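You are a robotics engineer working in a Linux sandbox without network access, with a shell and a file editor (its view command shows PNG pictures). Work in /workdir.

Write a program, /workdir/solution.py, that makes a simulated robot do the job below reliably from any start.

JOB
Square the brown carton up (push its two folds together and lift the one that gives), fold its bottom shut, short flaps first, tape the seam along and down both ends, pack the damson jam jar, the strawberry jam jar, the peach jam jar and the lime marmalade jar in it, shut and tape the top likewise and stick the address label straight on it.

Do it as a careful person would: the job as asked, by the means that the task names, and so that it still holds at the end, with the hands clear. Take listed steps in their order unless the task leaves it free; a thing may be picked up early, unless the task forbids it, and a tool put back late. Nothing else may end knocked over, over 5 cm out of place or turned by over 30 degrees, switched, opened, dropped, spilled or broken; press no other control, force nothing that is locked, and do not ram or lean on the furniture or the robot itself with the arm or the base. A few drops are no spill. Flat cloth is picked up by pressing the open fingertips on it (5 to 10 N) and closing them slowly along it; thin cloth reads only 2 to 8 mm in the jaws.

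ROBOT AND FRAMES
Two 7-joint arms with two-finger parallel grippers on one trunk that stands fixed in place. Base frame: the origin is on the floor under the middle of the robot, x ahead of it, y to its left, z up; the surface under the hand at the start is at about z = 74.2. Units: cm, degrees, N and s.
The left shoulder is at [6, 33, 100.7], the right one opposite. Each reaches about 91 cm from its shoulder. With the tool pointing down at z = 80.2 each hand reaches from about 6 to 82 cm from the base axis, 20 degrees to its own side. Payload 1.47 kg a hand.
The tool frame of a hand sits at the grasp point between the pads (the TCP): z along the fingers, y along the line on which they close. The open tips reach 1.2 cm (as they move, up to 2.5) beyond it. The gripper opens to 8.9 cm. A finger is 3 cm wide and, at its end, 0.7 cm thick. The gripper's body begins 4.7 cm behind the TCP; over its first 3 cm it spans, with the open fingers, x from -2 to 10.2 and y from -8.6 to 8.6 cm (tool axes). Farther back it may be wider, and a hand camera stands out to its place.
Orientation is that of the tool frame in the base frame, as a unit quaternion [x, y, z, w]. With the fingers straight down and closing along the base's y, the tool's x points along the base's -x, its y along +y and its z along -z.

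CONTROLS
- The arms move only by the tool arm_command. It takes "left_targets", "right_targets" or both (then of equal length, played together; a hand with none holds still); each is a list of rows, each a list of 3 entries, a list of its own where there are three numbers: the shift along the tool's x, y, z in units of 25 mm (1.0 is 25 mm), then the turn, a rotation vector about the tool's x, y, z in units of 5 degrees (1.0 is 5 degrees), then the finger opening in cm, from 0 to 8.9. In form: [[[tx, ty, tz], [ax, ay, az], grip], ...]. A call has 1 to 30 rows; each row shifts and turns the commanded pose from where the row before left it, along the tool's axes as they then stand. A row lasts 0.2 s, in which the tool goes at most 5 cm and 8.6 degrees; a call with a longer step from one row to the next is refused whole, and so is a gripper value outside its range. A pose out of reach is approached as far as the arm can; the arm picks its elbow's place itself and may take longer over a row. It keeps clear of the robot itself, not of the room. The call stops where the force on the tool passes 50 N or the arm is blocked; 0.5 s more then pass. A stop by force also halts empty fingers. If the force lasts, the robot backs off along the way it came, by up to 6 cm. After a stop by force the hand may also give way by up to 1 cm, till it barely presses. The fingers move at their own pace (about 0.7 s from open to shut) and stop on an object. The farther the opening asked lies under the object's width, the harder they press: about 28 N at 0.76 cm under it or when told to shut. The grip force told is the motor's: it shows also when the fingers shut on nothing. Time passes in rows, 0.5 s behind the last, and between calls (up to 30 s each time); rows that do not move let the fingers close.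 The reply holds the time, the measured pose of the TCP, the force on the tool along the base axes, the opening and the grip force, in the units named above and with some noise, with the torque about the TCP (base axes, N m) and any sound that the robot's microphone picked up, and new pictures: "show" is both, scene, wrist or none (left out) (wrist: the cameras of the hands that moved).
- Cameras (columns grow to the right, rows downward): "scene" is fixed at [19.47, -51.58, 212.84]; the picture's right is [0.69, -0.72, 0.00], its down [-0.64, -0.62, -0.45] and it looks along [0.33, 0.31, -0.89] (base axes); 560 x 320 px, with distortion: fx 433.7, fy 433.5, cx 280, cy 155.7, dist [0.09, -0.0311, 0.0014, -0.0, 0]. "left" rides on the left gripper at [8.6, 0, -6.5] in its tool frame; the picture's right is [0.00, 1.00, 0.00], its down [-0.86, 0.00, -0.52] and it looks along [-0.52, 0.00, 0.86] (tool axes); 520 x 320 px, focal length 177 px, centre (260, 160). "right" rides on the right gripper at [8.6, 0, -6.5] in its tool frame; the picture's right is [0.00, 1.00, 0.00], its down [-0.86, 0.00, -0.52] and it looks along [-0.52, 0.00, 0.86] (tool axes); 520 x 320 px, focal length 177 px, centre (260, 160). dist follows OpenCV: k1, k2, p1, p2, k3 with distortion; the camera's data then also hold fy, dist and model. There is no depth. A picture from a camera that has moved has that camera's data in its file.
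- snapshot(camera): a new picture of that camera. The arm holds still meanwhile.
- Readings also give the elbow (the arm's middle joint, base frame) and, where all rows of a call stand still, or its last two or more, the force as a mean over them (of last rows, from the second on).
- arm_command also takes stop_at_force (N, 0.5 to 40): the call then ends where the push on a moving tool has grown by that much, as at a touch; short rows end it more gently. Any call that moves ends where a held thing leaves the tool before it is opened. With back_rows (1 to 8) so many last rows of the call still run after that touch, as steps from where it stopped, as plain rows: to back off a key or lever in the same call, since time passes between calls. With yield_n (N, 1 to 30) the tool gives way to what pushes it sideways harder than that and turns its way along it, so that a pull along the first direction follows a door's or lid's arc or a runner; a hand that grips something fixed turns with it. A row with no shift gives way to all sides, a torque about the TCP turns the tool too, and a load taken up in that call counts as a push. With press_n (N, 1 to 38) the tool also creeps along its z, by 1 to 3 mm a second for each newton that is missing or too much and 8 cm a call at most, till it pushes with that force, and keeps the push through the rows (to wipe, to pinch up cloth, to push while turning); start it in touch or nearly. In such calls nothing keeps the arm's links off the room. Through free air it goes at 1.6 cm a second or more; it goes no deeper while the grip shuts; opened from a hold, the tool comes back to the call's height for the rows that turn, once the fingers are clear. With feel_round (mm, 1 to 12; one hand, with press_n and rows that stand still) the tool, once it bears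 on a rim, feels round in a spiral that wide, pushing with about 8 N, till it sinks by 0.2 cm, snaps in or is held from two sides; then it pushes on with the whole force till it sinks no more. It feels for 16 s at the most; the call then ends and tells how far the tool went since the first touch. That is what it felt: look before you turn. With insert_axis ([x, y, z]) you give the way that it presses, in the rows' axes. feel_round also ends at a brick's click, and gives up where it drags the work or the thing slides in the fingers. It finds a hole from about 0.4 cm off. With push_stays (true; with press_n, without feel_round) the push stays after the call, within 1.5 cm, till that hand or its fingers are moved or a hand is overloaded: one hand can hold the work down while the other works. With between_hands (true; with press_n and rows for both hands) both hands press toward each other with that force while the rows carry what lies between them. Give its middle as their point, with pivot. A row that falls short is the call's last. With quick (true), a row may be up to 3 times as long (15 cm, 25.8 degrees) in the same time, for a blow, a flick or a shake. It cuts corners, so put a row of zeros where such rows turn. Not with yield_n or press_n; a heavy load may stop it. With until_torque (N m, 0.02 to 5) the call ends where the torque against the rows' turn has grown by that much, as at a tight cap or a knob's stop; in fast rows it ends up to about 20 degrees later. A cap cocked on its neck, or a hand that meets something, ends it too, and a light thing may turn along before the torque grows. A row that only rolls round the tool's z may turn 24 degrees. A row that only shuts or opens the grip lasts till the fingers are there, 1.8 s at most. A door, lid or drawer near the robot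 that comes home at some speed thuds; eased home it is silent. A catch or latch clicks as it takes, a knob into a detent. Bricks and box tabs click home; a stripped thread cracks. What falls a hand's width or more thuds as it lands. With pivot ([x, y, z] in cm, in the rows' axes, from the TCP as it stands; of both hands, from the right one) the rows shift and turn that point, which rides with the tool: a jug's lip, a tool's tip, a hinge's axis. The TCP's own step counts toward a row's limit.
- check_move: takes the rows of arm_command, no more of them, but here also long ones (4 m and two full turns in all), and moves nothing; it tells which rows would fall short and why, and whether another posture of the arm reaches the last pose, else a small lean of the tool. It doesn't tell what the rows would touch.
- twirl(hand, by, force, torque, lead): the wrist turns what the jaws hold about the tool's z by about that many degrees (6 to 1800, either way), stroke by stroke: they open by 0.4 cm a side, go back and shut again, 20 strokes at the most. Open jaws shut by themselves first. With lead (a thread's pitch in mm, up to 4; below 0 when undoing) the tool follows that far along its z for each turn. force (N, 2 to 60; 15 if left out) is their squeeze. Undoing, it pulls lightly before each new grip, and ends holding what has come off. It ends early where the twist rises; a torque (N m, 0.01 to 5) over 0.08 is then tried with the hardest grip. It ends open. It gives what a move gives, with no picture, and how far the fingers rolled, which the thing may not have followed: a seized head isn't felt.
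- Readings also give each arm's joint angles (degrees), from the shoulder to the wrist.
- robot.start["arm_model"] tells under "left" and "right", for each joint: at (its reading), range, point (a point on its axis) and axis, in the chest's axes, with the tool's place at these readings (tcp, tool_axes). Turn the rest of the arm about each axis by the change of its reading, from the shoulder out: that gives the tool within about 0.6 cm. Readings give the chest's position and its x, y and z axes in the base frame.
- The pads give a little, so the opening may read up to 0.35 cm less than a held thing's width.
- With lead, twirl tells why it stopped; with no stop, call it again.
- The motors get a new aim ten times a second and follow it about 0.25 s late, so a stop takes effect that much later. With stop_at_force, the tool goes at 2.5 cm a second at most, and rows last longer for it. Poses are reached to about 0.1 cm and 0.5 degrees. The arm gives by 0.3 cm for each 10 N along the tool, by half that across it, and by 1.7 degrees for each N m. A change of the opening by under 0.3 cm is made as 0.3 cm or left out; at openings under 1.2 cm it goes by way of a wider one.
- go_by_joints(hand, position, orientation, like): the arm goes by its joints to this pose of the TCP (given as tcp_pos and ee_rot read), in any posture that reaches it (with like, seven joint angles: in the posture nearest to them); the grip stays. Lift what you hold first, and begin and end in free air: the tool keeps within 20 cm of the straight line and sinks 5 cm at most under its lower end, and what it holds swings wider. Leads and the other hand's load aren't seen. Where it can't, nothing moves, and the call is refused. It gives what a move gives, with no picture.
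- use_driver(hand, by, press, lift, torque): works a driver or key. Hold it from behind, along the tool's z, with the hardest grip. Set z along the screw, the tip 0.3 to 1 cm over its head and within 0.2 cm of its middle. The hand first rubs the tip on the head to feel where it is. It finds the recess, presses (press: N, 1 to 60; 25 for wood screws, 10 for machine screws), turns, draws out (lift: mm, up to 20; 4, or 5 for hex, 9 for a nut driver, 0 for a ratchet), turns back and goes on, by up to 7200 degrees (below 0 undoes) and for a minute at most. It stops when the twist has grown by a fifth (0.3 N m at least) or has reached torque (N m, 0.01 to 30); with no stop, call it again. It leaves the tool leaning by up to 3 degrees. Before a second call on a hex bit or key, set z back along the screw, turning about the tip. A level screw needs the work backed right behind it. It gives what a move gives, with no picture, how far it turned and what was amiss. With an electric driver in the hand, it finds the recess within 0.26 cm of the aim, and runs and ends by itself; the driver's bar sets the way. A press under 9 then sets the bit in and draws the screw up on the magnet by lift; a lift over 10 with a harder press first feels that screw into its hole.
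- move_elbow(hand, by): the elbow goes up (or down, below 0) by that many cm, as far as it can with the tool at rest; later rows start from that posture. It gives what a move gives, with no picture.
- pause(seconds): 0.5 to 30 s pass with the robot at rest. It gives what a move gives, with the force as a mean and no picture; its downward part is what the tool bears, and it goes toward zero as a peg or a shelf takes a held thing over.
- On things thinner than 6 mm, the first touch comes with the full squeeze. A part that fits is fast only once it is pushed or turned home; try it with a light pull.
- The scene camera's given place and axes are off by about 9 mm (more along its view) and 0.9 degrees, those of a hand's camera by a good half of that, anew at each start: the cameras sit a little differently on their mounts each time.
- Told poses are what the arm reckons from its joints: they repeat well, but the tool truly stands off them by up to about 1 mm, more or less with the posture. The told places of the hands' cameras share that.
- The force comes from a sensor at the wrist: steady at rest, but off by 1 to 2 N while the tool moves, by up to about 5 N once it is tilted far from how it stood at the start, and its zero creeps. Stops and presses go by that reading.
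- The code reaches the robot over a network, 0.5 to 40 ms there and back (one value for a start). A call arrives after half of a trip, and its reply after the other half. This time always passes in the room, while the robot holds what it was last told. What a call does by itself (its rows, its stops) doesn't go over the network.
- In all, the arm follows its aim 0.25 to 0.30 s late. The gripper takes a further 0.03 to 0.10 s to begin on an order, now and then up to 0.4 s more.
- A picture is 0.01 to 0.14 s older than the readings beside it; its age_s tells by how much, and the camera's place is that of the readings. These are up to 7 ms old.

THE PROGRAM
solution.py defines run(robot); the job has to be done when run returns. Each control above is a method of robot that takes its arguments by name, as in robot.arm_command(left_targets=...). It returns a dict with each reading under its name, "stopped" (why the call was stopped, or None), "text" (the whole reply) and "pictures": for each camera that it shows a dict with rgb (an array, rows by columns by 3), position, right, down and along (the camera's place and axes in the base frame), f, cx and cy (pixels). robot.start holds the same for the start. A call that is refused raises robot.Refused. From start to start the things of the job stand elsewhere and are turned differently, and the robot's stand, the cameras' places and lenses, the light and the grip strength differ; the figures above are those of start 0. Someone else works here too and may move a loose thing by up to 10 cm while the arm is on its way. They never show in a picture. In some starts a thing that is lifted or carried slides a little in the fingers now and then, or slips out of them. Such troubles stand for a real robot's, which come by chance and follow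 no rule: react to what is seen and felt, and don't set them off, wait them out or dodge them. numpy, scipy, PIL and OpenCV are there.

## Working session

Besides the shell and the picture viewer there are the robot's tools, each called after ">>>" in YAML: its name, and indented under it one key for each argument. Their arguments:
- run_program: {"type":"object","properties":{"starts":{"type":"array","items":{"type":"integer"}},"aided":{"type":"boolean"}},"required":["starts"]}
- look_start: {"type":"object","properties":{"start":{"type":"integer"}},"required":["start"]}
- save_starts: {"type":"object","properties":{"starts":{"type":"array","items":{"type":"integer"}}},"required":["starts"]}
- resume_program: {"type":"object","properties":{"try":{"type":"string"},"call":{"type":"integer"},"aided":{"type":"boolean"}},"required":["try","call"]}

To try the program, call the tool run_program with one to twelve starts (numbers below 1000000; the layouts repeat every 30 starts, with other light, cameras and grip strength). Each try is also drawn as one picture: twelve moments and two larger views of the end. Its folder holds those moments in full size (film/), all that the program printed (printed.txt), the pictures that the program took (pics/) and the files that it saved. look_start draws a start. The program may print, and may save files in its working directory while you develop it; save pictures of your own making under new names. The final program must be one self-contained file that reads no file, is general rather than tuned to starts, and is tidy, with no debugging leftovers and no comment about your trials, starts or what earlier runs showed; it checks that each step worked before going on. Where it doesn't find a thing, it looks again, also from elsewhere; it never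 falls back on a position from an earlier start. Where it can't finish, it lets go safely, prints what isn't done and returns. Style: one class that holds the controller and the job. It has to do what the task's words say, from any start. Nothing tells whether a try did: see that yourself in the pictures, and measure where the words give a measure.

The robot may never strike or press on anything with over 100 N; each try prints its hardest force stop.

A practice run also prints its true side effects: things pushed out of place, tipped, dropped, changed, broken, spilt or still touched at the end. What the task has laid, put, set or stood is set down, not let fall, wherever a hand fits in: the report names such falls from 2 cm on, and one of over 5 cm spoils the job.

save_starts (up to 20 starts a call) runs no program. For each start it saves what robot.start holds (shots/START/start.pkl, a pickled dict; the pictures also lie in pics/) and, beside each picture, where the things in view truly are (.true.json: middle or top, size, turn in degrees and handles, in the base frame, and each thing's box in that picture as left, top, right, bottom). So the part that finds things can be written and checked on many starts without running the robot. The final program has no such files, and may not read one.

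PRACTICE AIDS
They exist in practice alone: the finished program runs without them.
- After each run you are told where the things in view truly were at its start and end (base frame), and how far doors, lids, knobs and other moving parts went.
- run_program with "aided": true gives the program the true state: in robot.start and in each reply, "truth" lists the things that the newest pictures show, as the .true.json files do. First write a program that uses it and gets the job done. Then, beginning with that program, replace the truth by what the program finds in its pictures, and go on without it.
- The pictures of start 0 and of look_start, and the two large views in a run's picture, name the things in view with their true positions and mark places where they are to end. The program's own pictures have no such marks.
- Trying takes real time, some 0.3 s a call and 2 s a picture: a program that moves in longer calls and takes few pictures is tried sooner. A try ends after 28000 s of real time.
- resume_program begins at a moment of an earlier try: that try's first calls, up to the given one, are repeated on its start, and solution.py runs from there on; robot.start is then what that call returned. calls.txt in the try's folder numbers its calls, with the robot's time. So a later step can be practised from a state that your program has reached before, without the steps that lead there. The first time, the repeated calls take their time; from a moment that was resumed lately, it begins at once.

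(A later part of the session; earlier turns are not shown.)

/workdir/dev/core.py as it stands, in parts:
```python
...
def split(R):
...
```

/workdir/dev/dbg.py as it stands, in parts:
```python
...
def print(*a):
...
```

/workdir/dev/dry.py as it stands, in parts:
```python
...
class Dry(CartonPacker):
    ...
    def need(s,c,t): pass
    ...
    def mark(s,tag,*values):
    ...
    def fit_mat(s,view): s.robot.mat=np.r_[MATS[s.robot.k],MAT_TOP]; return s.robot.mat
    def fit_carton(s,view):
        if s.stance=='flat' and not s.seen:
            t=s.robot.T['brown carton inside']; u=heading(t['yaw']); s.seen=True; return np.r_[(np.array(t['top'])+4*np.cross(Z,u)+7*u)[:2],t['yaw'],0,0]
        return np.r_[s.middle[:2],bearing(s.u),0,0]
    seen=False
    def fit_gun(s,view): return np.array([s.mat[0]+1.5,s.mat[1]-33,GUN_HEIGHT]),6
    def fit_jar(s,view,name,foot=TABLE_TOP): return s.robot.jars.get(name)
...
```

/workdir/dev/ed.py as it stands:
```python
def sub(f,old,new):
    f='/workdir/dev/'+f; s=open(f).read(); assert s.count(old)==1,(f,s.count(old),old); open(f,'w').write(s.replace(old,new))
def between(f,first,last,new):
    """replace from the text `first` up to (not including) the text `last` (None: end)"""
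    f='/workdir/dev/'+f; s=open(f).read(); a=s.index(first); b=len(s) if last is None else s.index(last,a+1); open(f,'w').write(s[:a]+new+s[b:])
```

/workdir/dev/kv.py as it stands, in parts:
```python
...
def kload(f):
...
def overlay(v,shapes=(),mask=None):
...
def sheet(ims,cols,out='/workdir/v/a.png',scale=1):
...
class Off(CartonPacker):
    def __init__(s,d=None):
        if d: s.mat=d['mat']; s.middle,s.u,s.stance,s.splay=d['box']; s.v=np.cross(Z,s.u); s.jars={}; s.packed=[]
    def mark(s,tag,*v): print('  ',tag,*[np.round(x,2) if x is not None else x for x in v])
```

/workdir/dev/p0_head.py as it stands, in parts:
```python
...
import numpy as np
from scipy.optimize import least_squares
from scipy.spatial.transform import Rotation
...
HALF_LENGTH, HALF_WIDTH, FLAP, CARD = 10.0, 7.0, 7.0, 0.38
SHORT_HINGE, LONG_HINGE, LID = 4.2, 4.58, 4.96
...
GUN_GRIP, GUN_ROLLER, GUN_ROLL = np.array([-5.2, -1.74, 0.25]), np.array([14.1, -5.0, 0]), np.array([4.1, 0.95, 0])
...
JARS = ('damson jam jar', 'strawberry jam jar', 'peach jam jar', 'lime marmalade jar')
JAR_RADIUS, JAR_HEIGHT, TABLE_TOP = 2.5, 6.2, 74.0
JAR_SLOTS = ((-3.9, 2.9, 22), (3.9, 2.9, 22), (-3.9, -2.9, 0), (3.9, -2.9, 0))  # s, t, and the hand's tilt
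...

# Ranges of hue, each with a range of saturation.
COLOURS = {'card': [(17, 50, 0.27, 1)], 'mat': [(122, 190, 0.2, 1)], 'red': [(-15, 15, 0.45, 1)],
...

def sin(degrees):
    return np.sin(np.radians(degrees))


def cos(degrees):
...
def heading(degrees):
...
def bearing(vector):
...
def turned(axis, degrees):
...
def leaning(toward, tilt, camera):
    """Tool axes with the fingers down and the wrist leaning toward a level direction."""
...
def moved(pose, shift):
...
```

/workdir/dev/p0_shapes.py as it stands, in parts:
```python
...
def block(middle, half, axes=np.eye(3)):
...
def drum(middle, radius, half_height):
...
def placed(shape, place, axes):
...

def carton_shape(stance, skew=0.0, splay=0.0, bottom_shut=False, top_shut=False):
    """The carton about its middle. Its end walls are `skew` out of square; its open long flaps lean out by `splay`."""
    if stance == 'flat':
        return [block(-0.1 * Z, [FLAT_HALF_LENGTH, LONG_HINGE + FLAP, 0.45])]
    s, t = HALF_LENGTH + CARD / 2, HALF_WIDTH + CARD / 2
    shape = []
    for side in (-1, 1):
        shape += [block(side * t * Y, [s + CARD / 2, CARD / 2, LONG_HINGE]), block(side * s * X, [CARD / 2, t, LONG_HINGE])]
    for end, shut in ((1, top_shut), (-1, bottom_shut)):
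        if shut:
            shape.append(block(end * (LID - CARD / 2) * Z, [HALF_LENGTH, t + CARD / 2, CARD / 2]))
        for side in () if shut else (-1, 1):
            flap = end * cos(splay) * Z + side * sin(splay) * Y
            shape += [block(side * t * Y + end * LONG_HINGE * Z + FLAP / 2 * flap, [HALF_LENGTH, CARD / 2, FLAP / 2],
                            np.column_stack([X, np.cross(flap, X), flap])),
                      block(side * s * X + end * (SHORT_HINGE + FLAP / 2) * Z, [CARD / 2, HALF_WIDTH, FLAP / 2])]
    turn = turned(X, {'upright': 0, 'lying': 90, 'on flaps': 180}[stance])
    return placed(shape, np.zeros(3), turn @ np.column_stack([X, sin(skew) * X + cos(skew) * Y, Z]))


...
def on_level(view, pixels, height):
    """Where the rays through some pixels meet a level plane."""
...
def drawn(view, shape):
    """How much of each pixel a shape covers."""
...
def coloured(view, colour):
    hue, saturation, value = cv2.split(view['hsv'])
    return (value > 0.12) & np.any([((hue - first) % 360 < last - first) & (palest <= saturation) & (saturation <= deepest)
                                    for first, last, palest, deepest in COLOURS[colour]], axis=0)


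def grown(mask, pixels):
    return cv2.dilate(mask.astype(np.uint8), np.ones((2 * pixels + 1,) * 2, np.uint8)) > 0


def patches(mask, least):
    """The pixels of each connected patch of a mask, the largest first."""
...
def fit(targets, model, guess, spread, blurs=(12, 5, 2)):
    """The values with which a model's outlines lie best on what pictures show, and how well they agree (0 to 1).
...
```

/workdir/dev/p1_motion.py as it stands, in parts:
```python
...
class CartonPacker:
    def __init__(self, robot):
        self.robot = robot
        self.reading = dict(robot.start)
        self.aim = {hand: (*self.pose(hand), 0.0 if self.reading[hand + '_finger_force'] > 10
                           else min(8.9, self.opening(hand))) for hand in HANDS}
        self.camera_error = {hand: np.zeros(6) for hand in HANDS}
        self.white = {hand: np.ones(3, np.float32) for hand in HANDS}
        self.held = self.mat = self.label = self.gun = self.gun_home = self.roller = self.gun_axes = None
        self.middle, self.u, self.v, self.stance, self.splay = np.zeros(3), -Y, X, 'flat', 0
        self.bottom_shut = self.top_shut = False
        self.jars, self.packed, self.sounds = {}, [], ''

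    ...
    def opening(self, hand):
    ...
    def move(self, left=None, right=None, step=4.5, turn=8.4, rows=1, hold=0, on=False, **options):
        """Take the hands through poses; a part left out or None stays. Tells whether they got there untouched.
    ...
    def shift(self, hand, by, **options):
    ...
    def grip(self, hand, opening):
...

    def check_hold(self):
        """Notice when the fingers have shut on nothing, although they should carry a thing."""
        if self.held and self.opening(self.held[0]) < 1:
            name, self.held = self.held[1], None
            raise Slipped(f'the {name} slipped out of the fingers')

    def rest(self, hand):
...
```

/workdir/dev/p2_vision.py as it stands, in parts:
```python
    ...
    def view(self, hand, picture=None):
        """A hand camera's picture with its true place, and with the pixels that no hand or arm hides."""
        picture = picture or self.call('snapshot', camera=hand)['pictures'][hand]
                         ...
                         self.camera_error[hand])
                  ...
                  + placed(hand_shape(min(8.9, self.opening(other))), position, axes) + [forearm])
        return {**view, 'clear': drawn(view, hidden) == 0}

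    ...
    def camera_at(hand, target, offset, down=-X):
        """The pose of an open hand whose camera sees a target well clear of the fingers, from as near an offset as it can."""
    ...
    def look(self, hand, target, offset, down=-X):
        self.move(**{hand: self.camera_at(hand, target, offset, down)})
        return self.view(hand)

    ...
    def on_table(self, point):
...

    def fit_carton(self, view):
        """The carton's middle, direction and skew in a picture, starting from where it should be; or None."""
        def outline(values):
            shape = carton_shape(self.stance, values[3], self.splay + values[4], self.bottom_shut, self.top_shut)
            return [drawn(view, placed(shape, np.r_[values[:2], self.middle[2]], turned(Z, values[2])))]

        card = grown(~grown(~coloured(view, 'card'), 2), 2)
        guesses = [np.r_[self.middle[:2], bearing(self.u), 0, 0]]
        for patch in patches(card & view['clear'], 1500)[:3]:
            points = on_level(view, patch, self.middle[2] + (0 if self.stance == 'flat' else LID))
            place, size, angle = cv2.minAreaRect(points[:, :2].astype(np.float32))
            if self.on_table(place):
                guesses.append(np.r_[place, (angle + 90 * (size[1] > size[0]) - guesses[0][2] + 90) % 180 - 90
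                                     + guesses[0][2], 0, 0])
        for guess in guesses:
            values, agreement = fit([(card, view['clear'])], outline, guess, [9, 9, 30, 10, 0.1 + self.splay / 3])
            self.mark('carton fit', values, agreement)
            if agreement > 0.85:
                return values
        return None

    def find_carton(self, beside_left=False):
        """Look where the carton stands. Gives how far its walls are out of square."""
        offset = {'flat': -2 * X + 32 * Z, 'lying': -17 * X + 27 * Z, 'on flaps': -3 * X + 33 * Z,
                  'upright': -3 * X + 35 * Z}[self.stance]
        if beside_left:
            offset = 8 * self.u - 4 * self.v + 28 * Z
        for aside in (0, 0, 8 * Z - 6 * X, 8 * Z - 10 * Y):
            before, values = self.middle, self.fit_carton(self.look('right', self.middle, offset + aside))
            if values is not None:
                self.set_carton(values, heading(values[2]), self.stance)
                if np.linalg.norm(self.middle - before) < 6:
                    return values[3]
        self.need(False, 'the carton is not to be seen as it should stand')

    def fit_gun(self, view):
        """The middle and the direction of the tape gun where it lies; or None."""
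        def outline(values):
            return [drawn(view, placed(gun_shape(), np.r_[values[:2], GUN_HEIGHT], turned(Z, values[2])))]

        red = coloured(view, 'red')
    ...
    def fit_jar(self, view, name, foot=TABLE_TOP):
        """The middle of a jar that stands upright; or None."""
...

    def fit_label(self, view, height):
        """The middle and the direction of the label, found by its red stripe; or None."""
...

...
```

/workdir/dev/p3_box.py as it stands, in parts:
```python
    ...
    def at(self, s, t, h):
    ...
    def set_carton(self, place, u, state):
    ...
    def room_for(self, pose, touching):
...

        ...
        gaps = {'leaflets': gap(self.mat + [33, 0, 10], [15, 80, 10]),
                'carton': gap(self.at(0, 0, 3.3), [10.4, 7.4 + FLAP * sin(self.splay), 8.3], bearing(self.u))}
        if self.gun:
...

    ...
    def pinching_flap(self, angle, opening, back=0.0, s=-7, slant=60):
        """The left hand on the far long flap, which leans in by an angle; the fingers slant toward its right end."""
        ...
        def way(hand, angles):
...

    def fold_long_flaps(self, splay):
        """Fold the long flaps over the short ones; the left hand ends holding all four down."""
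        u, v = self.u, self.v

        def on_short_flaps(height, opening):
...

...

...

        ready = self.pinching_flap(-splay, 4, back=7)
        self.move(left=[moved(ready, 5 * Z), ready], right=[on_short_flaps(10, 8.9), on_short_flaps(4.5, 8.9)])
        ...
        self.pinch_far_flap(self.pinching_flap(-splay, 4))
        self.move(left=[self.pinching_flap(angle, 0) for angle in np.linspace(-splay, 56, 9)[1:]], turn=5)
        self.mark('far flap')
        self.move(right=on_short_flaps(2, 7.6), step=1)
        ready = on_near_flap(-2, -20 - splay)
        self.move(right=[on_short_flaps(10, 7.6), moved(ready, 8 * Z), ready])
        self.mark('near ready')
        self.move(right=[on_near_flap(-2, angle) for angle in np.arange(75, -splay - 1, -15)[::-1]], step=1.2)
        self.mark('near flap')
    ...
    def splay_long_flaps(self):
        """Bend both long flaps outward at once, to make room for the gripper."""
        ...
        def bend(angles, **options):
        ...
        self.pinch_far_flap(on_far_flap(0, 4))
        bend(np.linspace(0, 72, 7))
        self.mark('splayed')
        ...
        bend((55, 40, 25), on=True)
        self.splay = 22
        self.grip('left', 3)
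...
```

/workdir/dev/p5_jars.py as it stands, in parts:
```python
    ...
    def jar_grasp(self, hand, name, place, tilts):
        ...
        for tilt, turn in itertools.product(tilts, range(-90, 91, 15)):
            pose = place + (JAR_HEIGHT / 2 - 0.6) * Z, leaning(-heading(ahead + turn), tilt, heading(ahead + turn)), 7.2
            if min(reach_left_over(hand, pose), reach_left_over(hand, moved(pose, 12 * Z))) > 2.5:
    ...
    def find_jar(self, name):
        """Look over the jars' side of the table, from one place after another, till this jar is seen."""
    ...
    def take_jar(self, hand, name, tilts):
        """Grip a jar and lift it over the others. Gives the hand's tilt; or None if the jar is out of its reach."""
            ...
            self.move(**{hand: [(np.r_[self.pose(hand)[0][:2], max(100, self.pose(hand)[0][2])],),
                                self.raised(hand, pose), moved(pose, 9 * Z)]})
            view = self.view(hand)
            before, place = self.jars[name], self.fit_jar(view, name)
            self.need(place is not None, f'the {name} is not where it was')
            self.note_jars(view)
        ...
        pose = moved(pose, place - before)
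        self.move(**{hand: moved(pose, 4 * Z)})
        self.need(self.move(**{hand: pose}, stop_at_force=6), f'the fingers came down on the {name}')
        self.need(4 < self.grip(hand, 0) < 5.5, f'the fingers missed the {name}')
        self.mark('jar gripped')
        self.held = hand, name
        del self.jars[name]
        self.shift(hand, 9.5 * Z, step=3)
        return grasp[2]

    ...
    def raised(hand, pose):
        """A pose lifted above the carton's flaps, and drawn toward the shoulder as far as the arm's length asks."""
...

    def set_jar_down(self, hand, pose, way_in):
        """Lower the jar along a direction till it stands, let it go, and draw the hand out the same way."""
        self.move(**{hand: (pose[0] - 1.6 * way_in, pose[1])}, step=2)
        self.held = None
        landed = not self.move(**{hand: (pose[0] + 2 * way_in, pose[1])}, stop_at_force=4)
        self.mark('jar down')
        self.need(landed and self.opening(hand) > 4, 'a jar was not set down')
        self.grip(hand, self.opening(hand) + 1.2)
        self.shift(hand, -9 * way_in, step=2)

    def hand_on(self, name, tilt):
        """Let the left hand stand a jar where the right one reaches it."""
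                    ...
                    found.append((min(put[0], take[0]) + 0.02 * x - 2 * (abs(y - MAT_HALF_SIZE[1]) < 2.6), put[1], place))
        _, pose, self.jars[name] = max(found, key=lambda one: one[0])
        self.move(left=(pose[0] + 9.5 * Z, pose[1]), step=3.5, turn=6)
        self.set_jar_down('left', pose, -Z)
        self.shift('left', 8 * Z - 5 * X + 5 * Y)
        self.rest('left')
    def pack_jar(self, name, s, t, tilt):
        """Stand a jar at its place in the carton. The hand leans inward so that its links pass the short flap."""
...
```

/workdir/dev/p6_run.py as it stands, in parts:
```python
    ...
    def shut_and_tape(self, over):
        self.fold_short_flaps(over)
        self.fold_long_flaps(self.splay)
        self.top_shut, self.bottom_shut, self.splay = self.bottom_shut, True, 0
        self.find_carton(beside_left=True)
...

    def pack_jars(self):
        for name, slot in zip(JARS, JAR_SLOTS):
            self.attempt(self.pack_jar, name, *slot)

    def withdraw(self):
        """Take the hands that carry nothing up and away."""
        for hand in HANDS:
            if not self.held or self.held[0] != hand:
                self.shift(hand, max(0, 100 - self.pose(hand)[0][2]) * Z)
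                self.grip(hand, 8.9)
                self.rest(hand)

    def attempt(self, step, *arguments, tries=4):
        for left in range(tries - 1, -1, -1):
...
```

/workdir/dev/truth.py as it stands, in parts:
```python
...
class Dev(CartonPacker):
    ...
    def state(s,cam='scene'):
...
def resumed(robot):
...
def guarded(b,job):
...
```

View /workdir/v/a.png

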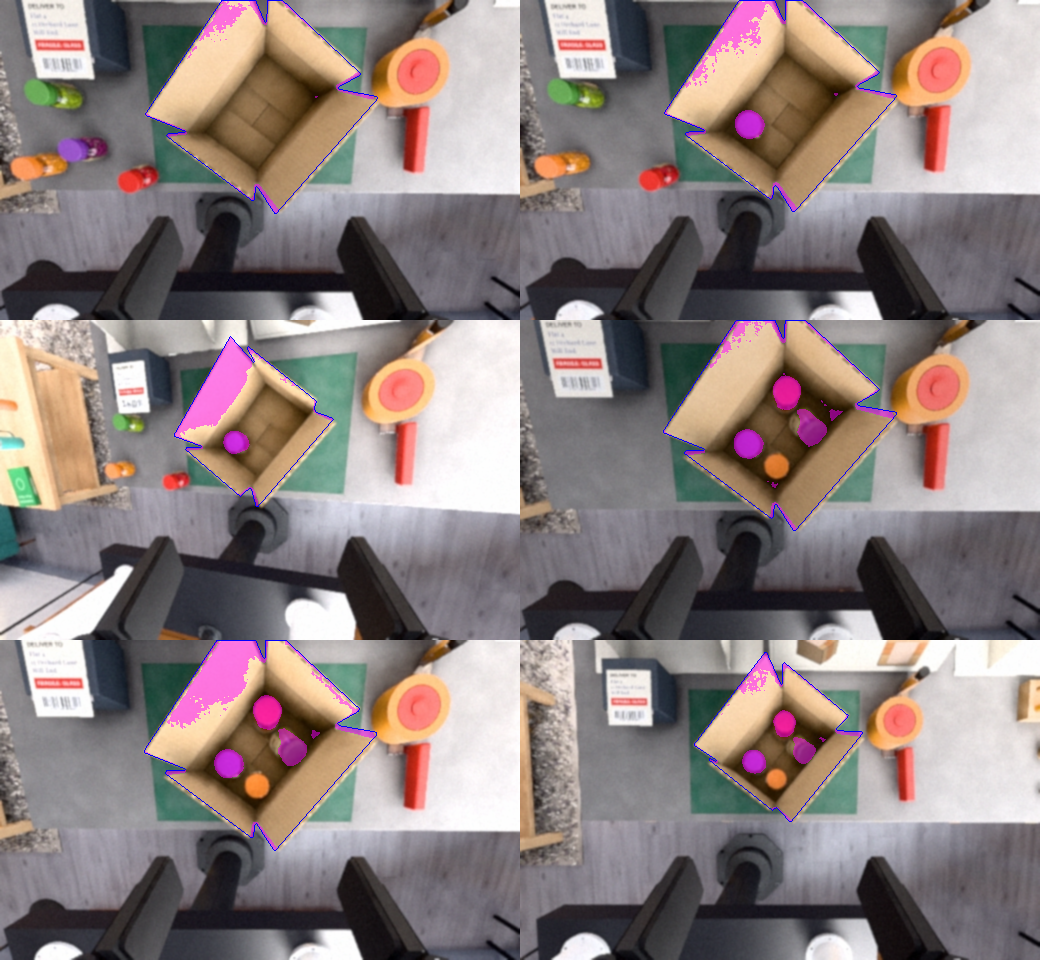

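```bash
cd /workdir && python3 - <<'E'
exec(open('/workdir/dev/kv.py').read())
for n in (252,267,273,350,352,354):
    v,d=kload(f'/workdir/runs/057_start0/k{n}_right.pkl')
    sh=placed(carton_shape('upright',0,30,True,False),np.array([60,-19.2,79.05]),turned(Z,-38.8))
    ins=~grown(drawn(v,sh)<0.5,3); out=~grown(drawn(v,sh)>0,3)&(drawn(v,[block(d['mat'],[30,45,0])])>0)
    H,S,V=cv2.split(v['hsv']); mx=v['rgb'].max(2)
    m=ins&(mx>0.85); print(n,d['white'],'bright card H',np.percentile(H[m],[1,50,99]),'S',np.percentile(S[m],[0.5,5,50]),'max',np.percentile(mx[m],[5,50,95]),end=' | ')
    m=out&(mx>0.85)&(S<0.3); print('other',np.percentile(S[m],[50,90,97,99]))
v,d=kload('/workdir/runs/057_start0/k350_right.pkl')
im=np.array(Image.open(sorted(glob.glob('/workdir/runs/057_start0/pics/*right.png'))[-4]))
sheet([im[40:200,180:340]],1,scale=4)
E
```

```text
252 [0.99 1.01 1.  ] bright card H [32.66 34.57 36.73] S [0.25 0.27 0.31] max [0.88 0.98 1.  ] | other [0.02 0.05 0.18 0.26]
267 [0.99 1.01 1.  ] bright card H [32.54 34.64 37.26] S [0.23 0.25 0.3 ] max [0.89 0.98 1.  ] | other [0.02 0.05 0.18 0.27]
273 [0.99 1.01 1.  ] bright card H [33.29 49.09 61.26] S [0.15 0.17 0.23] max [0.91 1.   1.  ] | other [0.02 0.06 0.16 0.26]
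350 [0.99 1.01 1.  ] bright card H [25.95 34.28 36.51] S [0.25 0.27 0.31] max [0.86 0.9  0.92] | other [0.04 0.13 0.25 0.28]
352 [0.99 1.01 1.  ] bright card H [ 2.88 39.44 47.33] S [0.2  0.22 0.29] max [0.89 0.99 1.  ] | other [0.02 0.04 0.16 0.26]
354 [0.99 1.01 1.  ] bright card H [ 3.16 34.37 36.59] S [0.25 0.27 0.32] max [0.87 0.97 0.99] | other [0.03 0.14 0.21 0.27]
```

View /workdir/v/a.png

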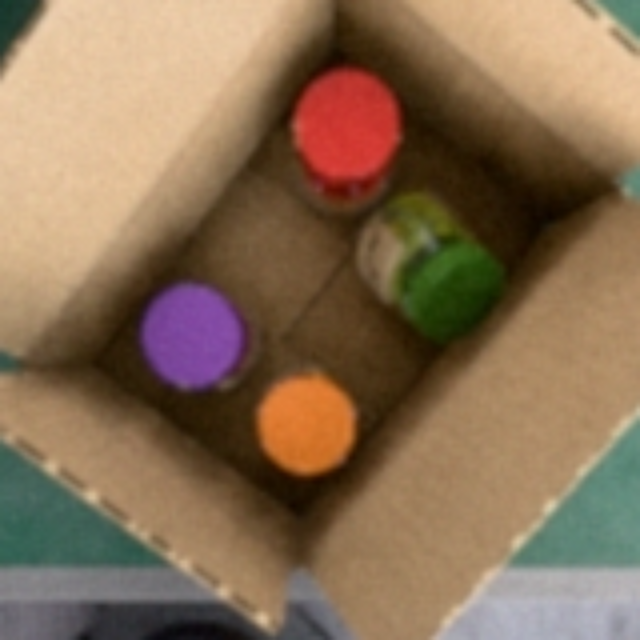

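```bash
cd /workdir && python3 - <<'E'
exec(open('dev/ed.py').read())
sub('p0_head.py',"from scipy.optimize","from scipy.ndimage import binary_fill_holes\nfrom scipy.optimize")
between('p0_head.py',"# Ranges of hue","def sin(","""# Ranges of hue, each with a range of saturation and a least brightness.
COLOURS = {'card': [(17, 50, 0.24, 1, 0.1), (28, 68, 0.12, 1, 0.93)], 'mat': [(122, 190, 0.2, 1, 0.12)],
           'red': [(-15, 15, 0.45, 1, 0.12)], 'grey': [(0, 360, 0, 0.24, 0.12)],
           'damson jam jar': [(255, 335, 0.33, 1, 0.12)], 'strawberry jam jar': [(-15, 13, 0.45, 1, 0.12)],
           'peach jam jar': [(14, 27, 0.42, 1, 0.3), (27, 42, 0.6, 1, 0.45)],
           'lime marmalade jar': [(58, 120, 0.33, 1, 0.12)]}


""")
between('p0_shapes.py',"    return (value > 0.12)","def grown","""    return np.any([((hue - first) % 360 < last - first) & (palest <= saturation) & (saturation <= deepest) & (value > least)
                   for first, last, palest, deepest, least in COLOURS[colour]], axis=0)


""")
sub('p0_shapes.py',"splay=0.0, bottom_shut","splay=(0, 0), bottom_shut")
sub('p0_shapes.py',"its open long flaps lean out by `splay`.","`splay` is how far its long top flaps lean out.")
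sub('p0_shapes.py',"""            flap = end * cos(splay) * Z + side * sin(splay) * Y
""","""            lean = splay[side > 0] * (end > 0)
            flap = end * cos(lean) * Z + side * sin(lean) * Y
""")
between('p2_vision.py',"    def fit_carton","    def fit_gun",'''    def fit_carton(self, view):
        """The carton's middle, direction, skew and splay in a picture, starting from where it should be; or None."""
        def outline(values):
            shape = carton_shape(self.stance, values[3], values[4:], self.bottom_shut, self.top_shut)
            return [drawn(view, placed(shape, np.r_[values[:2], self.middle[2]], turned(Z, values[2])))]

        card, counts = binary_fill_holes(~grown(~grown(coloured(view, 'card'), 1), 1)), view['clear']
        if self.gun:
            counts = counts & (drawn(view, placed([drum(GUN_ROLL, 6, 3)], self.gun[0], turned(Z, self.gun[1]))) == 0)
        card = grown(~grown(~card, 2), 2)
        guesses = [np.r_[self.middle[:2], bearing(self.u), 0, self.splay]]
        for patch in patches(card & counts, 1500)[:3]:
            points = on_level(view, patch, self.middle[2] + (0 if self.stance == 'flat' else LID))
            place, size, angle = cv2.minAreaRect(points[:, :2].astype(np.float32))
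            turn = (angle + 90 * (size[1] > size[0]) - bearing(self.u) + 90) % 180 - 90
            if self.on_table(place):
                guesses += [np.r_[place, bearing(self.u) + more, 0, self.splay] for more in (turn, 0)]
        spread = np.r_[9, 9, 30, 0.3 if self.bottom_shut else 10, 0.1 + self.splay / 3]
        for guess in guesses:
            values, agreement = fit([(card, counts)], outline, guess, spread)
            self.mark('carton fit', values, agreement)
            if agreement > 0.88 and self.on_table(values):
                return values
        return None

    def find_carton(self, beside_left=False):
        """Look where the carton stands. Gives the view."""
        offset = {'flat': -2 * X + 32 * Z, 'lying': -17 * X + 27 * Z, 'on flaps': -3 * X + 35 * Z,
                  'upright': -1 * X + 41 * Z}[self.stance]
        if beside_left:
            offset = 8 * self.u - 4 * self.v + 28 * Z
        for aside in (0, 0, 8 * Z - 6 * X, 8 * Z - 10 * Y):
            view = self.look('right', self.middle, offset + aside)
            before, values = self.middle, self.fit_carton(view)
            if values is not None:
                self.set_carton(values, heading(values[2]), self.stance)
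                self.skew, self.splay = values[3], values[4:] * (self.splay > 5)
                if np.linalg.norm(self.middle - before) < 6:
                    return view
        self.need(False, 'the carton is not to be seen as it should stand')

''')
sub('p1_motion.py',"self.middle, self.u, self.v, self.stance, self.splay = np.zeros(3), -Y, X, 'flat', 0","self.middle, self.u, self.v, self.stance, self.skew, self.splay = np.zeros(3), -Y, X, 'flat', 0, np.zeros(2)")
sub('p3_box.py',"FLAP * sin(self.splay), 8.3]","FLAP * sin(self.splay.max()), 8.3]")
sub('p3_box.py',"self.splay = 22","self.splay = np.array([33.0, 28.0])")
sub('p3_box.py',"def fold_long_flaps(self, splay):","def fold_long_flaps(self):")
sub('p3_box.py','''all four down."""
        u, v = self.u, self.v
''','''all four down."""
        u, v, (near, far) = self.u, self.v, self.splay
''')
s=open('dev/p3_box.py').read()
s=s.replace("pinching_flap(-splay","pinching_flap(-far").replace("np.linspace(-splay, 56","np.linspace(-far, 56").replace("-20 - splay","-20 - near").replace("np.arange(75, -splay - 1","np.arange(75, -near - 1")
open('dev/p3_box.py','w').write(s)
sub('p6_run.py',"self.fold_long_flaps(self.splay)","self.fold_long_flaps()")
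sub('p6_run.py',"self.bottom_shut, True, 0","self.bottom_shut, True, np.zeros(2)")
sub('kv.py',"s.jars={}; s.packed=[]","s.jars={}; s.packed=[]; s.gun=(np.array([63.8,-48.2,76.9]),4); s.bottom_shut=s.top_shut=False; s.splay=np.zeros(2)+s.splay")
sub('dry.py',"t['yaw'],0,0]","t['yaw'],0,0,0]"); sub('dry.py',"bearing(s.u),0,0]","bearing(s.u),0,s.splay]")
E
python3 - <<'E'
exec(open('/workdir/dev/kv.py').read())
ims=[]
for n in (252,267,273,350,352,354):
    v,d=kload(f'/workdir/runs/057_start0/k{n}_right.pkl'); o=Off(d); o.bottom_shut=True; o.splay=np.array([33.,28]); o.fit_carton(v)
    if n>300: ims.append(overlay(v,[],coloured(v,'peach jam jar')))
for n in (19,25,43,58,65,93,174,202,217,232,239):
    v,d=kload(f'/workdir/runs/054_start0/k{n:03d}_right.pkl'); o=Off(d); o.bottom_shut=n>90; print(n,o.stance,end=''); o.fit_carton(v)
H,S,V=cv2.split(kload('/workdir/runs/057_start0/k350_right.pkl')[0]['hsv']); print(H[142:150,252:260].mean(),S[142:150,252:260].mean(),V[142:150,252:260].mean())
sheet(ims,2)
E
```

```text
Traceback (most recent call last):
  File "<stdin>", line 4, in <module>
  File "<string>", line 543, in fit_carton
  File "<string>", line 277, in fit
  File "<string>", line 269, in misfit
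  File "<string>", line 527, in outline
  File "<string>", line 155, in carton_shape
ValueError: operands could not be broadcast together with shapes (0,2) (3,) 
```

View /workdir/v/a.png

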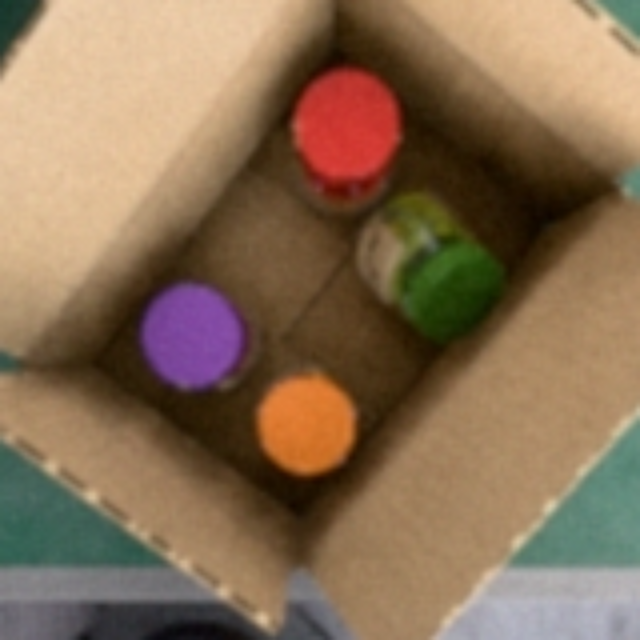

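```bash
cd /workdir && sed -i 's/lean = splay\[side > 0\] \* (end > 0)/lean = splay[max(side, 0)] * (end > 0)/' dev/p0_shapes.py && python3 - <<'E'
exec(open('/workdir/dev/kv.py').read())
ims=[]
for n in (252,267,273,350,352,354):
    v,d=kload(f'/workdir/runs/057_start0/k{n}_right.pkl'); o=Off(d); o.bottom_shut=True; o.splay=np.array([33.,28]); o.fit_carton(v)
    if n>300: ims.append(overlay(v,[],coloured(v,'peach jam jar'))[:240,100:420])
for n in (19,25,43,58,65,93,174,202,217,232,239):
    v,d=kload(f'/workdir/runs/054_start0/k{n:03d}_right.pkl'); o=Off(d); o.bottom_shut=n>90; print(n,o.stance,end=''); o.fit_carton(v)
H,S,V=cv2.split(kload('/workdir/runs/057_start0/k350_right.pkl')[0]['hsv']); print(H[142:150,252:260].mean(),S[142:150,252:260].mean(),V[142:150,252:260].mean())
sheet(ims,3)
E
```

```text
   carton fit [ 60.29 -18.83 -38.75  -0.52  48.42  22.92] 0.96
   carton fit [ 60.17 -18.89 -38.48   0.06  46.77  24.49] 0.96
   carton fit [ 59.77 -19.32 -38.79  -0.41  31.17  33.31] 0.96
   carton fit [ 59.86 -19.04 -39.19  -0.11  35.96  26.76] 0.97
   carton fit [ 59.95 -18.94 -39.12  -0.15  38.98  25.82] 0.97
   carton fit [ 59.58 -19.36 -39.29  -0.65  30.64  32.79] 0.96
19 flat   carton fit [ 59.88 -18.13 -89.91   0.     0.     0.  ] 0.97
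25 flat   carton fit [ 57.55 -21.01 -90.04   0.     0.     0.  ] 0.97
43 lying   carton fit [ 57.89 -21.11 -89.57 -12.66   0.    -0.  ] 0.98
58 on flaps   carton fit [ 52.34 -12.9  -89.14  -1.22  -0.28  -0.22] 0.83
   carton fit [ 52.34 -12.91 -89.12  -1.17  -0.28  -0.21] 0.83
   carton fit [ 52.34 -12.9  -89.05  -1.28  -0.28  -0.21] 0.83
   carton fit [ 41.21  52.32 -44.45 -43.28   0.02   0.04] 0.83
   carton fit [  49.6    55.09 -107.81   18.38    0.04    0.02] 0.83
65 on flaps   carton fit [ 60.07 -19.15 -38.83  -4.64  -0.14  -0.1 ] 0.8
   carton fit [ 60.02 -19.15 -39.13  -2.83  -0.35  -0.33] 0.8
   carton fit [ 60.07 -19.14 -38.35  -6.97  -0.21  -0.11] 0.79
   carton fit [ 45.64  37.08 -58.15  63.04   0.     0.  ] 0.63
   carton fit [ 45.67  37.08 -58.48  62.87   0.     0.  ] 0.63
93 on flaps   carton fit [ 60.15 -19.25 -37.65  -1.65   0.     0.  ] 0.97
174 on flaps   carton fit [ 60.23 -19.14 -37.79  -0.93   0.     0.  ] 0.96
202 on flaps   carton fit [ 52.77 -13.6  -86.8   -0.62   0.     0.  ] 0.95
217 lying   carton fit [ 52.24 -12.68 -88.89   0.37   0.    -0.02] 0.95
232 upright   carton fit [ 52.27 -13.02 -89.07  -0.75  -0.27  -0.25] 0.95
239 upright   carton fit [ 60.03 -19.07 -38.34  -0.34  -0.11  -0.13] 0.97
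26.113647 0.78949875 0.85820806
```

View /workdir/v/a.png

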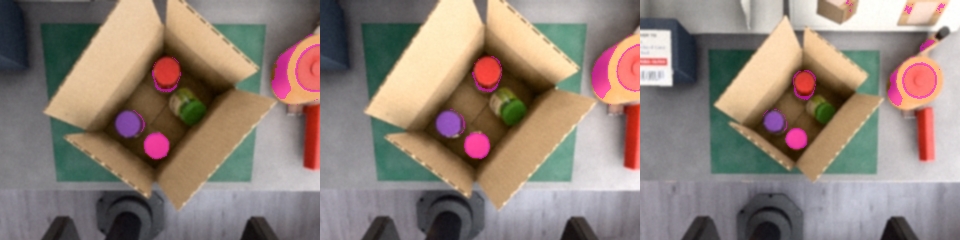

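```bash
cd /workdir && python3 - <<'E'
exec(open('dev/ed.py').read())
sub('p2_vision.py',"card, counts = binary_fill_holes(~grown(~grown(coloured(view, 'card'), 1), 1)), view['clear']\n","card, counts = coloured(view, 'card'), view['clear']\n        if self.bottom_shut:\n            card = binary_fill_holes(card)\n")
sub('p2_vision.py',"self.skew, self.splay = values[3], values[4:] * (self.splay > 5)","self.skew = values[3]")
E
grep "carton fit" runs/054_start0/log.txt | head -5; python3 - <<'E'
exec(open('/workdir/dev/kv.py').read())
ims=[]
for n in (43,58,65,217):
    v,d=kload(f'/workdir/runs/054_start0/k{n:03d}_right.pkl'); o=Off(d); o.bottom_shut=n>90; print(n,o.stance,end=''); x=o.fit_carton(v)
    if x is not None: ims.append(overlay(v,[placed(carton_shape(o.stance,x[3],x[4:],o.bottom_shut),np.r_[x[:2],o.middle[2]],turned(Z,x[2]))]))
sheet(ims,2)
E
```

```text
19 carton fit [ 59.9  -18.12 -89.73   0.     0.  ] 0.97
25 carton fit [ 57.57 -21.   -89.93   0.     0.  ] 0.97
43 carton fit [ 57.88 -17.63 -89.5   15.34   0.29] 0.97
58 carton fit [ 52.37 -12.92 -89.15  -1.3    0.01] 0.92
65 carton fit [ 60.09 -19.23 -39.37  -2.68   0.36] 0.89
43 lying   carton fit [ 57.9  -21.12 -89.51 -12.81   0.    -0.01] 0.98
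58 on flaps   carton fit [ 52.37 -12.93 -89.09  -1.16   0.08  -0.01] 0.94
65 on flaps   carton fit [ 60.07 -19.15 -39.01  -3.31   0.13   0.01] 0.94
217 lying   carton fit [ 52.23 -12.7  -88.89   0.19   0.    -0.01] 0.95
```

View /workdir/v/a.png

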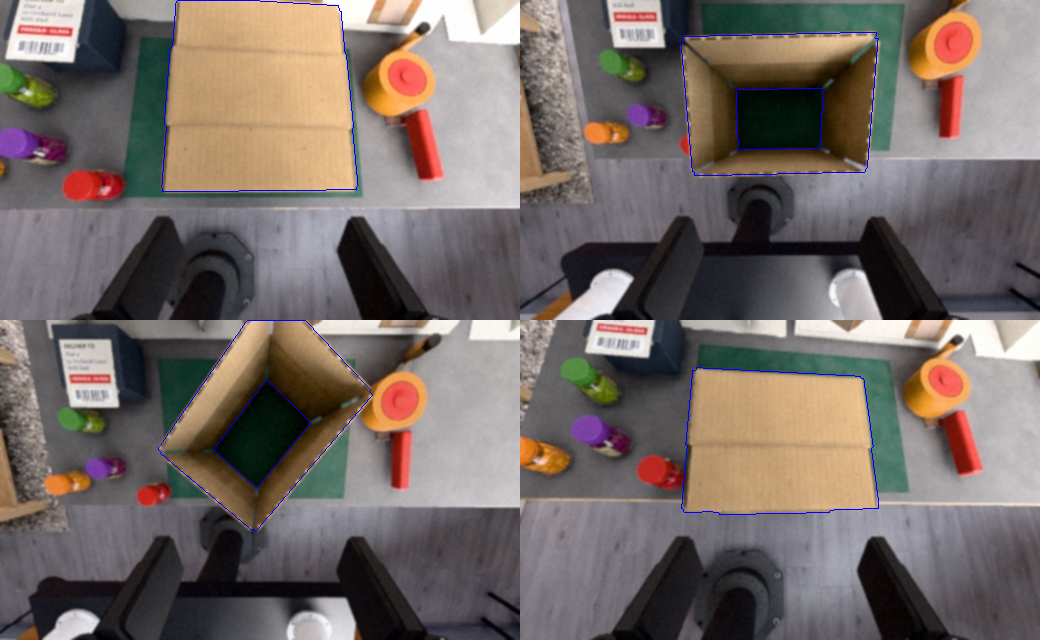

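```bash
cd /workdir && python3 - <<'E'
exec(open('dev/ed.py').read())
sub('p2_vision.py',"0.3 if self.bottom_shut else 10,","0.3 if self.bottom_shut or self.stance == 'lying' else 10,")
sub('p2_vision.py',"""        self.move(**{hand: self.camera_at(hand, target, offset, down)})
""","""        self.move(**{hand: self.camera_at(hand, target, offset, down)[:2 if self.carries(hand) else 3]})
""")
sub('p2_vision.py',"""        return {**view, 'clear'""","""        if self.carries(hand) in JARS:
            hidden += placed([drum(1.5 * Z, 3.2, 4)], *self.pose(hand))
        return {**view, 'clear'""")
sub('p1_motion.py',"    def check_hold(self):","""    def carries(self, hand):
        return self.held[1] if self.held and self.held[0] == hand else None

    def check_hold(self):""")
sub('p1_motion.py',"self.jars, self.packed, self.sounds = {}, [], ''","self.jars, self.packed, self.sounds = {}, {}, ''")
sub('p6_run.py',"if not self.held or self.held[0] != hand:","if not self.carries(hand):")
sub('p2_vision.py',"    def fit_label","""    def look_into_carton(self):
        \"\"\"Find the open carton, and note where in it (s, t) the jars are.\"\"\"
        view, lids = self.find_carton(), JAR_HEIGHT - SHORT_HINGE
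        inside = drawn(view, [block(self.at(0, 0, lids), [HALF_LENGTH, HALF_WIDTH, 0], turned(Z, bearing(self.u)))]) > 0.5
        self.packed = {}
        for name in JARS:
            for patch in patches(coloured(view, name) & inside & view['clear'], 90)[:1]:
                self.packed[name] = [self.u, self.v] @ (on_level(view, patch, self.middle[2] + lids).mean(0) - self.middle)
                self.jars.pop(name, None)
        self.mark('packed', *self.packed.values(), 0)

    def fit_label""")
sub('p0_head.py',"JAR_RADIUS, JAR_HEIGHT, TABLE_TOP = 2.5, 6.2, 74.0","JAR_RADIUS, JAR_HEIGHT, JAR_GRIP_HEIGHT, TABLE_TOP = 2.5, 6.2, 4.7, 74.0")
sub('p5_jars.py',"place + (JAR_HEIGHT / 2 - 0.6) * Z,","place + (JAR_GRIP_HEIGHT - JAR_HEIGHT / 2) * Z,")
sub('p5_jars.py',"""            before, place = self.jars[name], self.fit_jar(view, name)
""","""            before, place = self.jars.pop(name), self.fit_jar(view, name)
""")
sub('p5_jars.py',"""        self.move(**{hand: moved(pose, 4 * Z)})
""","""        del self.jars[name]
        self.move(**{hand: moved(pose, 4.5 * Z)})
""")
sub('p5_jars.py',"        self.held = hand, name\n        del self.jars[name]\n","        self.held = hand, name\n")
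sub('p5_jars.py',"moved(pose, 9 * Z)]})","moved(pose, 10 * Z)]})")
between('p5_jars.py',"    def set_jar_down","    def hand_on",'''    def set_jar_down(self, hand, pose, way_in):
        """Lower the jar along a direction till it stands, let it go, and draw the hand out the same way."""
        landed = not self.move(**{hand: (pose[0] + 1.5 * way_in, pose[1])}, stop_at_force=4)
        self.mark('jar down')
        self.need(landed and self.pose(hand)[0][2] < pose[0][2] + 2.2, 'a jar did not get down to its place')
        self.held = None
        self.grip(hand, self.opening(hand) + 1.2)
        self.shift(hand, -9 * way_in, step=2)

''')
sub('p5_jars.py',"        _, pose, self.jars[name] = max","        _, pose, place = max")
sub('p5_jars.py',"        self.set_jar_down('left', pose, -Z)\n","        self.shift('left', -5 * Z)\n        self.set_jar_down('left', pose, -Z)\n        self.jars[name] = place\n")
between('p5_jars.py',"    def pack_jar",None,'''    def pack_jar(self, name):
        """Stand a jar at a free place in the carton. The hand leans inward so that its links pass the short flap."""
        def room(slot):
            return min([6] + [np.linalg.norm(slot[:2] - other) for other in self.packed.values()])

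        if name in self.packed:
            return
        s, t, tilt = max(np.array(JAR_SLOTS), key=room)
        if not self.held:
            if name not in self.jars:
                self.find_jar(name)
            if self.take_jar('right', name, [tilt]) is None:
                self.rest('right')
                self.hand_on(name, tilt)
                self.need(self.take_jar('right', name, [tilt]) is not None, f'the right hand does not reach the {name}')
        lean = turned(self.v, -12 * np.sign(s))
        pose = self.at(s, t, JAR_GRIP_HEIGHT + 0.2 - SHORT_HINGE), lean @ leaning(-self.v, tilt, self.v)
        way_in = -lean @ Z
        self.move(right=[self.raised('right', self.pose('right')), (pose[0] - 19 * way_in, pose[1])], step=3.5, turn=6)
        self.mark('over carton')
        self.set_jar_down('right', pose, way_in)
        self.shift('right', 10 * Z)
        self.look_into_carton()
        self.need(name in self.packed, f'the {name} is not to be seen in the carton')
''')
between('p6_run.py',"    def pack_jars","    def withdraw",'''    def pack_jars(self):
        self.look_into_carton()
        for name in JARS:
            self.attempt(lambda: self.pack_jar(name), self.look_into_carton)

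''')
between('p6_run.py',"    def attempt",None,'''    def attempt(self, step, look_again, tries=4):
        """Do a step; after trouble, draw back, look how things stand and try again."""
        for done in range(tries):
            try:
                if done:
                    self.withdraw()
                    look_again()
                return step()
            except Trouble as trouble:
                self.mark('TROUBLE ' + str(trouble))
                if done == tries - 1:
                    raise
''')
sub('p6_run.py',"""            if not self.carries(hand):
                self.shift(hand, max(0, 100 - self.pose(hand)[0][2]) * Z)
""","""            self.shift(hand, max(0, 100 - self.pose(hand)[0][2]) * Z)
            if not self.carries(hand):
""")
sub('p3_box.py',"bend(np.linspace(0, 72, 7))","bend(np.linspace(0, 70, 7))")
E
cat > dev/x2.py <<'E'
def inspect(b):
    b.look('left',b.at(-10,0,3),-16*b.u+10*Z,-b.u); b.rest('left'); b.look('right',b.at(10,0,3),12*b.u+14*Z-6*b.v,-b.v); b.rest('right')
def run(robot):
    b=resumed(robot); b.peek=('short over','short released','shut','cut','shorts held'); b.splay=np.zeros(2); b.packed={}
    def job():
        b.splay_long_flaps(); b.state(); b.pack_jars(); b.state(); b.shut_and_tape(106); inspect(b); b.find_carton()
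    guarded(b,job)
E
dev/r.sh 054_start0 239 dev/x2.py
```

```text
(no output)
```

>>> resume_program:
  try: "054_start0"
  call: 239
  aided: true

```text
start 0: the program crashed; ended at 794 s after 184 calls; force stops 0; side effects: jp gun is still touched; picture: runs/058_start0/film.png
truly, at the start (base frame, cm): brown carton middle [60.0, -11.0, 74.4], turned -90.0 degrees; damson jam jar middle [53.1, 16.0, 77.1], turned -117.0 degrees; brown carton inside top [56.0, -11.0, 81.5], turned -90.0 degrees; strawberry jam jar middle [47.0, 5.7, 77.2], turned 133.0 degrees; peach jam jar middle [49.5, 25.4, 77.1], turned 138.0 degrees; lime marmalade jar middle [63.3, 19.9, 77.1], turned 174.0 degrees; address label middle [71.0, 13.0, 81.5], turned -90.0 degrees; brown carton left bottom flap middle [52.3, -8.0, 75.0], turned to 0.0 degrees (shut 90.0, open 0.0); brown carton front bottom flap middle [51.9, -11.0, 74.4], turned to 0.0 degrees (shut 90.0, open 0.0); brown carton back bottom flap middle [51.9, -25.0, 75.3], turned to 0.0 degrees (shut 90.0, open 0.0); brown carton left wall middle [60.0, -8.0, 75.0], turned to 2.0 degrees (shut 90.0, open 0.0); brown carton back wall middle [60.0, -25.0, 75.3], turned to 178.0 degrees (shut 90.0, open 0.0); brown carton left top flap middle [67.7, -8.0, 75.0], turned to 0.0 degrees (shut 90.0, open 0.0); brown carton front top flap middle [68.1, -11.0, 74.4], turned to 0.0 degrees (shut 90.0, open 0.0); brown carton back top flap middle [68.1, -25.0, 75.3], turned to 0.0 degrees (shut 90.0, open 0.0)
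truly, at the end (base frame, cm): brown carton middle [64.5, -12.9, 78.9], turned -37.0 degrees; lime marmalade jar middle [54.4, -18.4, 78.0], turned -154.0 degrees; address label middle [71.0, 13.0, 81.5], turned -90.0 degrees; red tape gun middle [46.0, -8.7, 109.7], turned -36.0 degrees; brown carton left top flap middle [55.1, -14.7, 83.1], turned to 89.8 degrees (shut 90.0, open 0.0); brown carton front top flap middle [62.4, -15.8, 83.5], turned to 90.2 degrees (shut 90.0, open 0.0); brown carton left wall middle [52.2, -12.6, 78.9], turned to 88.4 degrees (shut 90.0, open 0.0); brown carton back top flap middle [58.3, -21.7, 83.5], turned to 90.1 degrees (shut 90.0, open 0.0); label feeder middle [73.6, 13.0, 77.7], turned -90.0 degrees; brown carton right top flap middle [65.6, -22.8, 83.1], turned to 89.8 degrees (shut 90.0, open 0.0); brown carton back wall middle [56.1, -24.6, 78.9], turned to 91.6 degrees (shut 90.0, open 0.0); biscuit press leaflet middle [90.6, 6.0, 87.3], turned 90.0 degrees
truly, parts that move: brown carton left bottom flap turns from 90 (shut) to 0 (open) degrees: 0 at the start, 0 to 89.8 on the way, 89.7 at the end; brown carton front bottom flap turns from 90 (shut) to 0 (open) degrees: 0 at the start, 0 to 90.1 on the way, 90 at the end; brown carton back bottom flap turns from 90 (shut) to 0 (open) degrees: 0 at the start, 0 to 90 on the way, 90 at the end; brown carton left wall turns from 90 (shut) to 0 (open) degrees: 2 at the start, 2 to 88.4 on the way, 88.4 at the end; brown carton back wall turns from 90 (shut) to 0 (open) degrees: 178 at the start, 91.6 to 178 on the way, 91.6 at the end; brown carton left top flap turns from 90 (shut) to 0 (open) degrees: 0 at the start, -5 to 90 on the way, 89.8 at the end; brown carton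 front top flap turns from 90 (shut) to 0 (open) degrees: 0 at the start, -62.8 to 90.3 on the way, 90.2 at the end; brown carton back top flap turns from 90 (shut) to 0 (open) degrees: 0 at the start, -61.1 to 90.3 on the way, 90.1 at the end
Traceback (most recent call last):
  File "solution.py", line 1349, in run
    guarded(b,job)
    ~~~~~~~^^^^^^^
  File "solution.py", line 1339, in guarded
    try: job()
         ~~~^^
  File "solution.py", line 1348, in job
    b.splay_long_flaps(); b.state(); b.pack_jars(); b.state(); b.shut_and_tape(106); inspect(b); b.find_carton()
                                                               ~~~~~~~~~~~~~~~^^^^^
  File "solution.py", line 1250, in shut_and_tape
    self.tape_seam()
    ~~~~~~~~~~~~~~^^
  File "solution.py", line 1128, in tape_seam
    self.go('right', *aside)
    ~~~~~~~^^^^^^^^^^^^^^^^^
  File "solution.py", line 413, in go
    reply = self.call('go_by_joints', hand=hand, position=pose[0].tolist(), like=like,
  File "solution.py", line 1296, in call
    s.ncall+=1; before={h:(s.reading[h+'_joint angles'],s.aim[h]) for h in HANDS}; r=super().call(name,**kw)
                                                                                     ~~~~~~~~~~~~^^^^^^^^^^^
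  File "solution.py", line 317, in call
    reply = getattr(self.robot, control)(**arguments)
Refused: it found no way there; nothing moved
```

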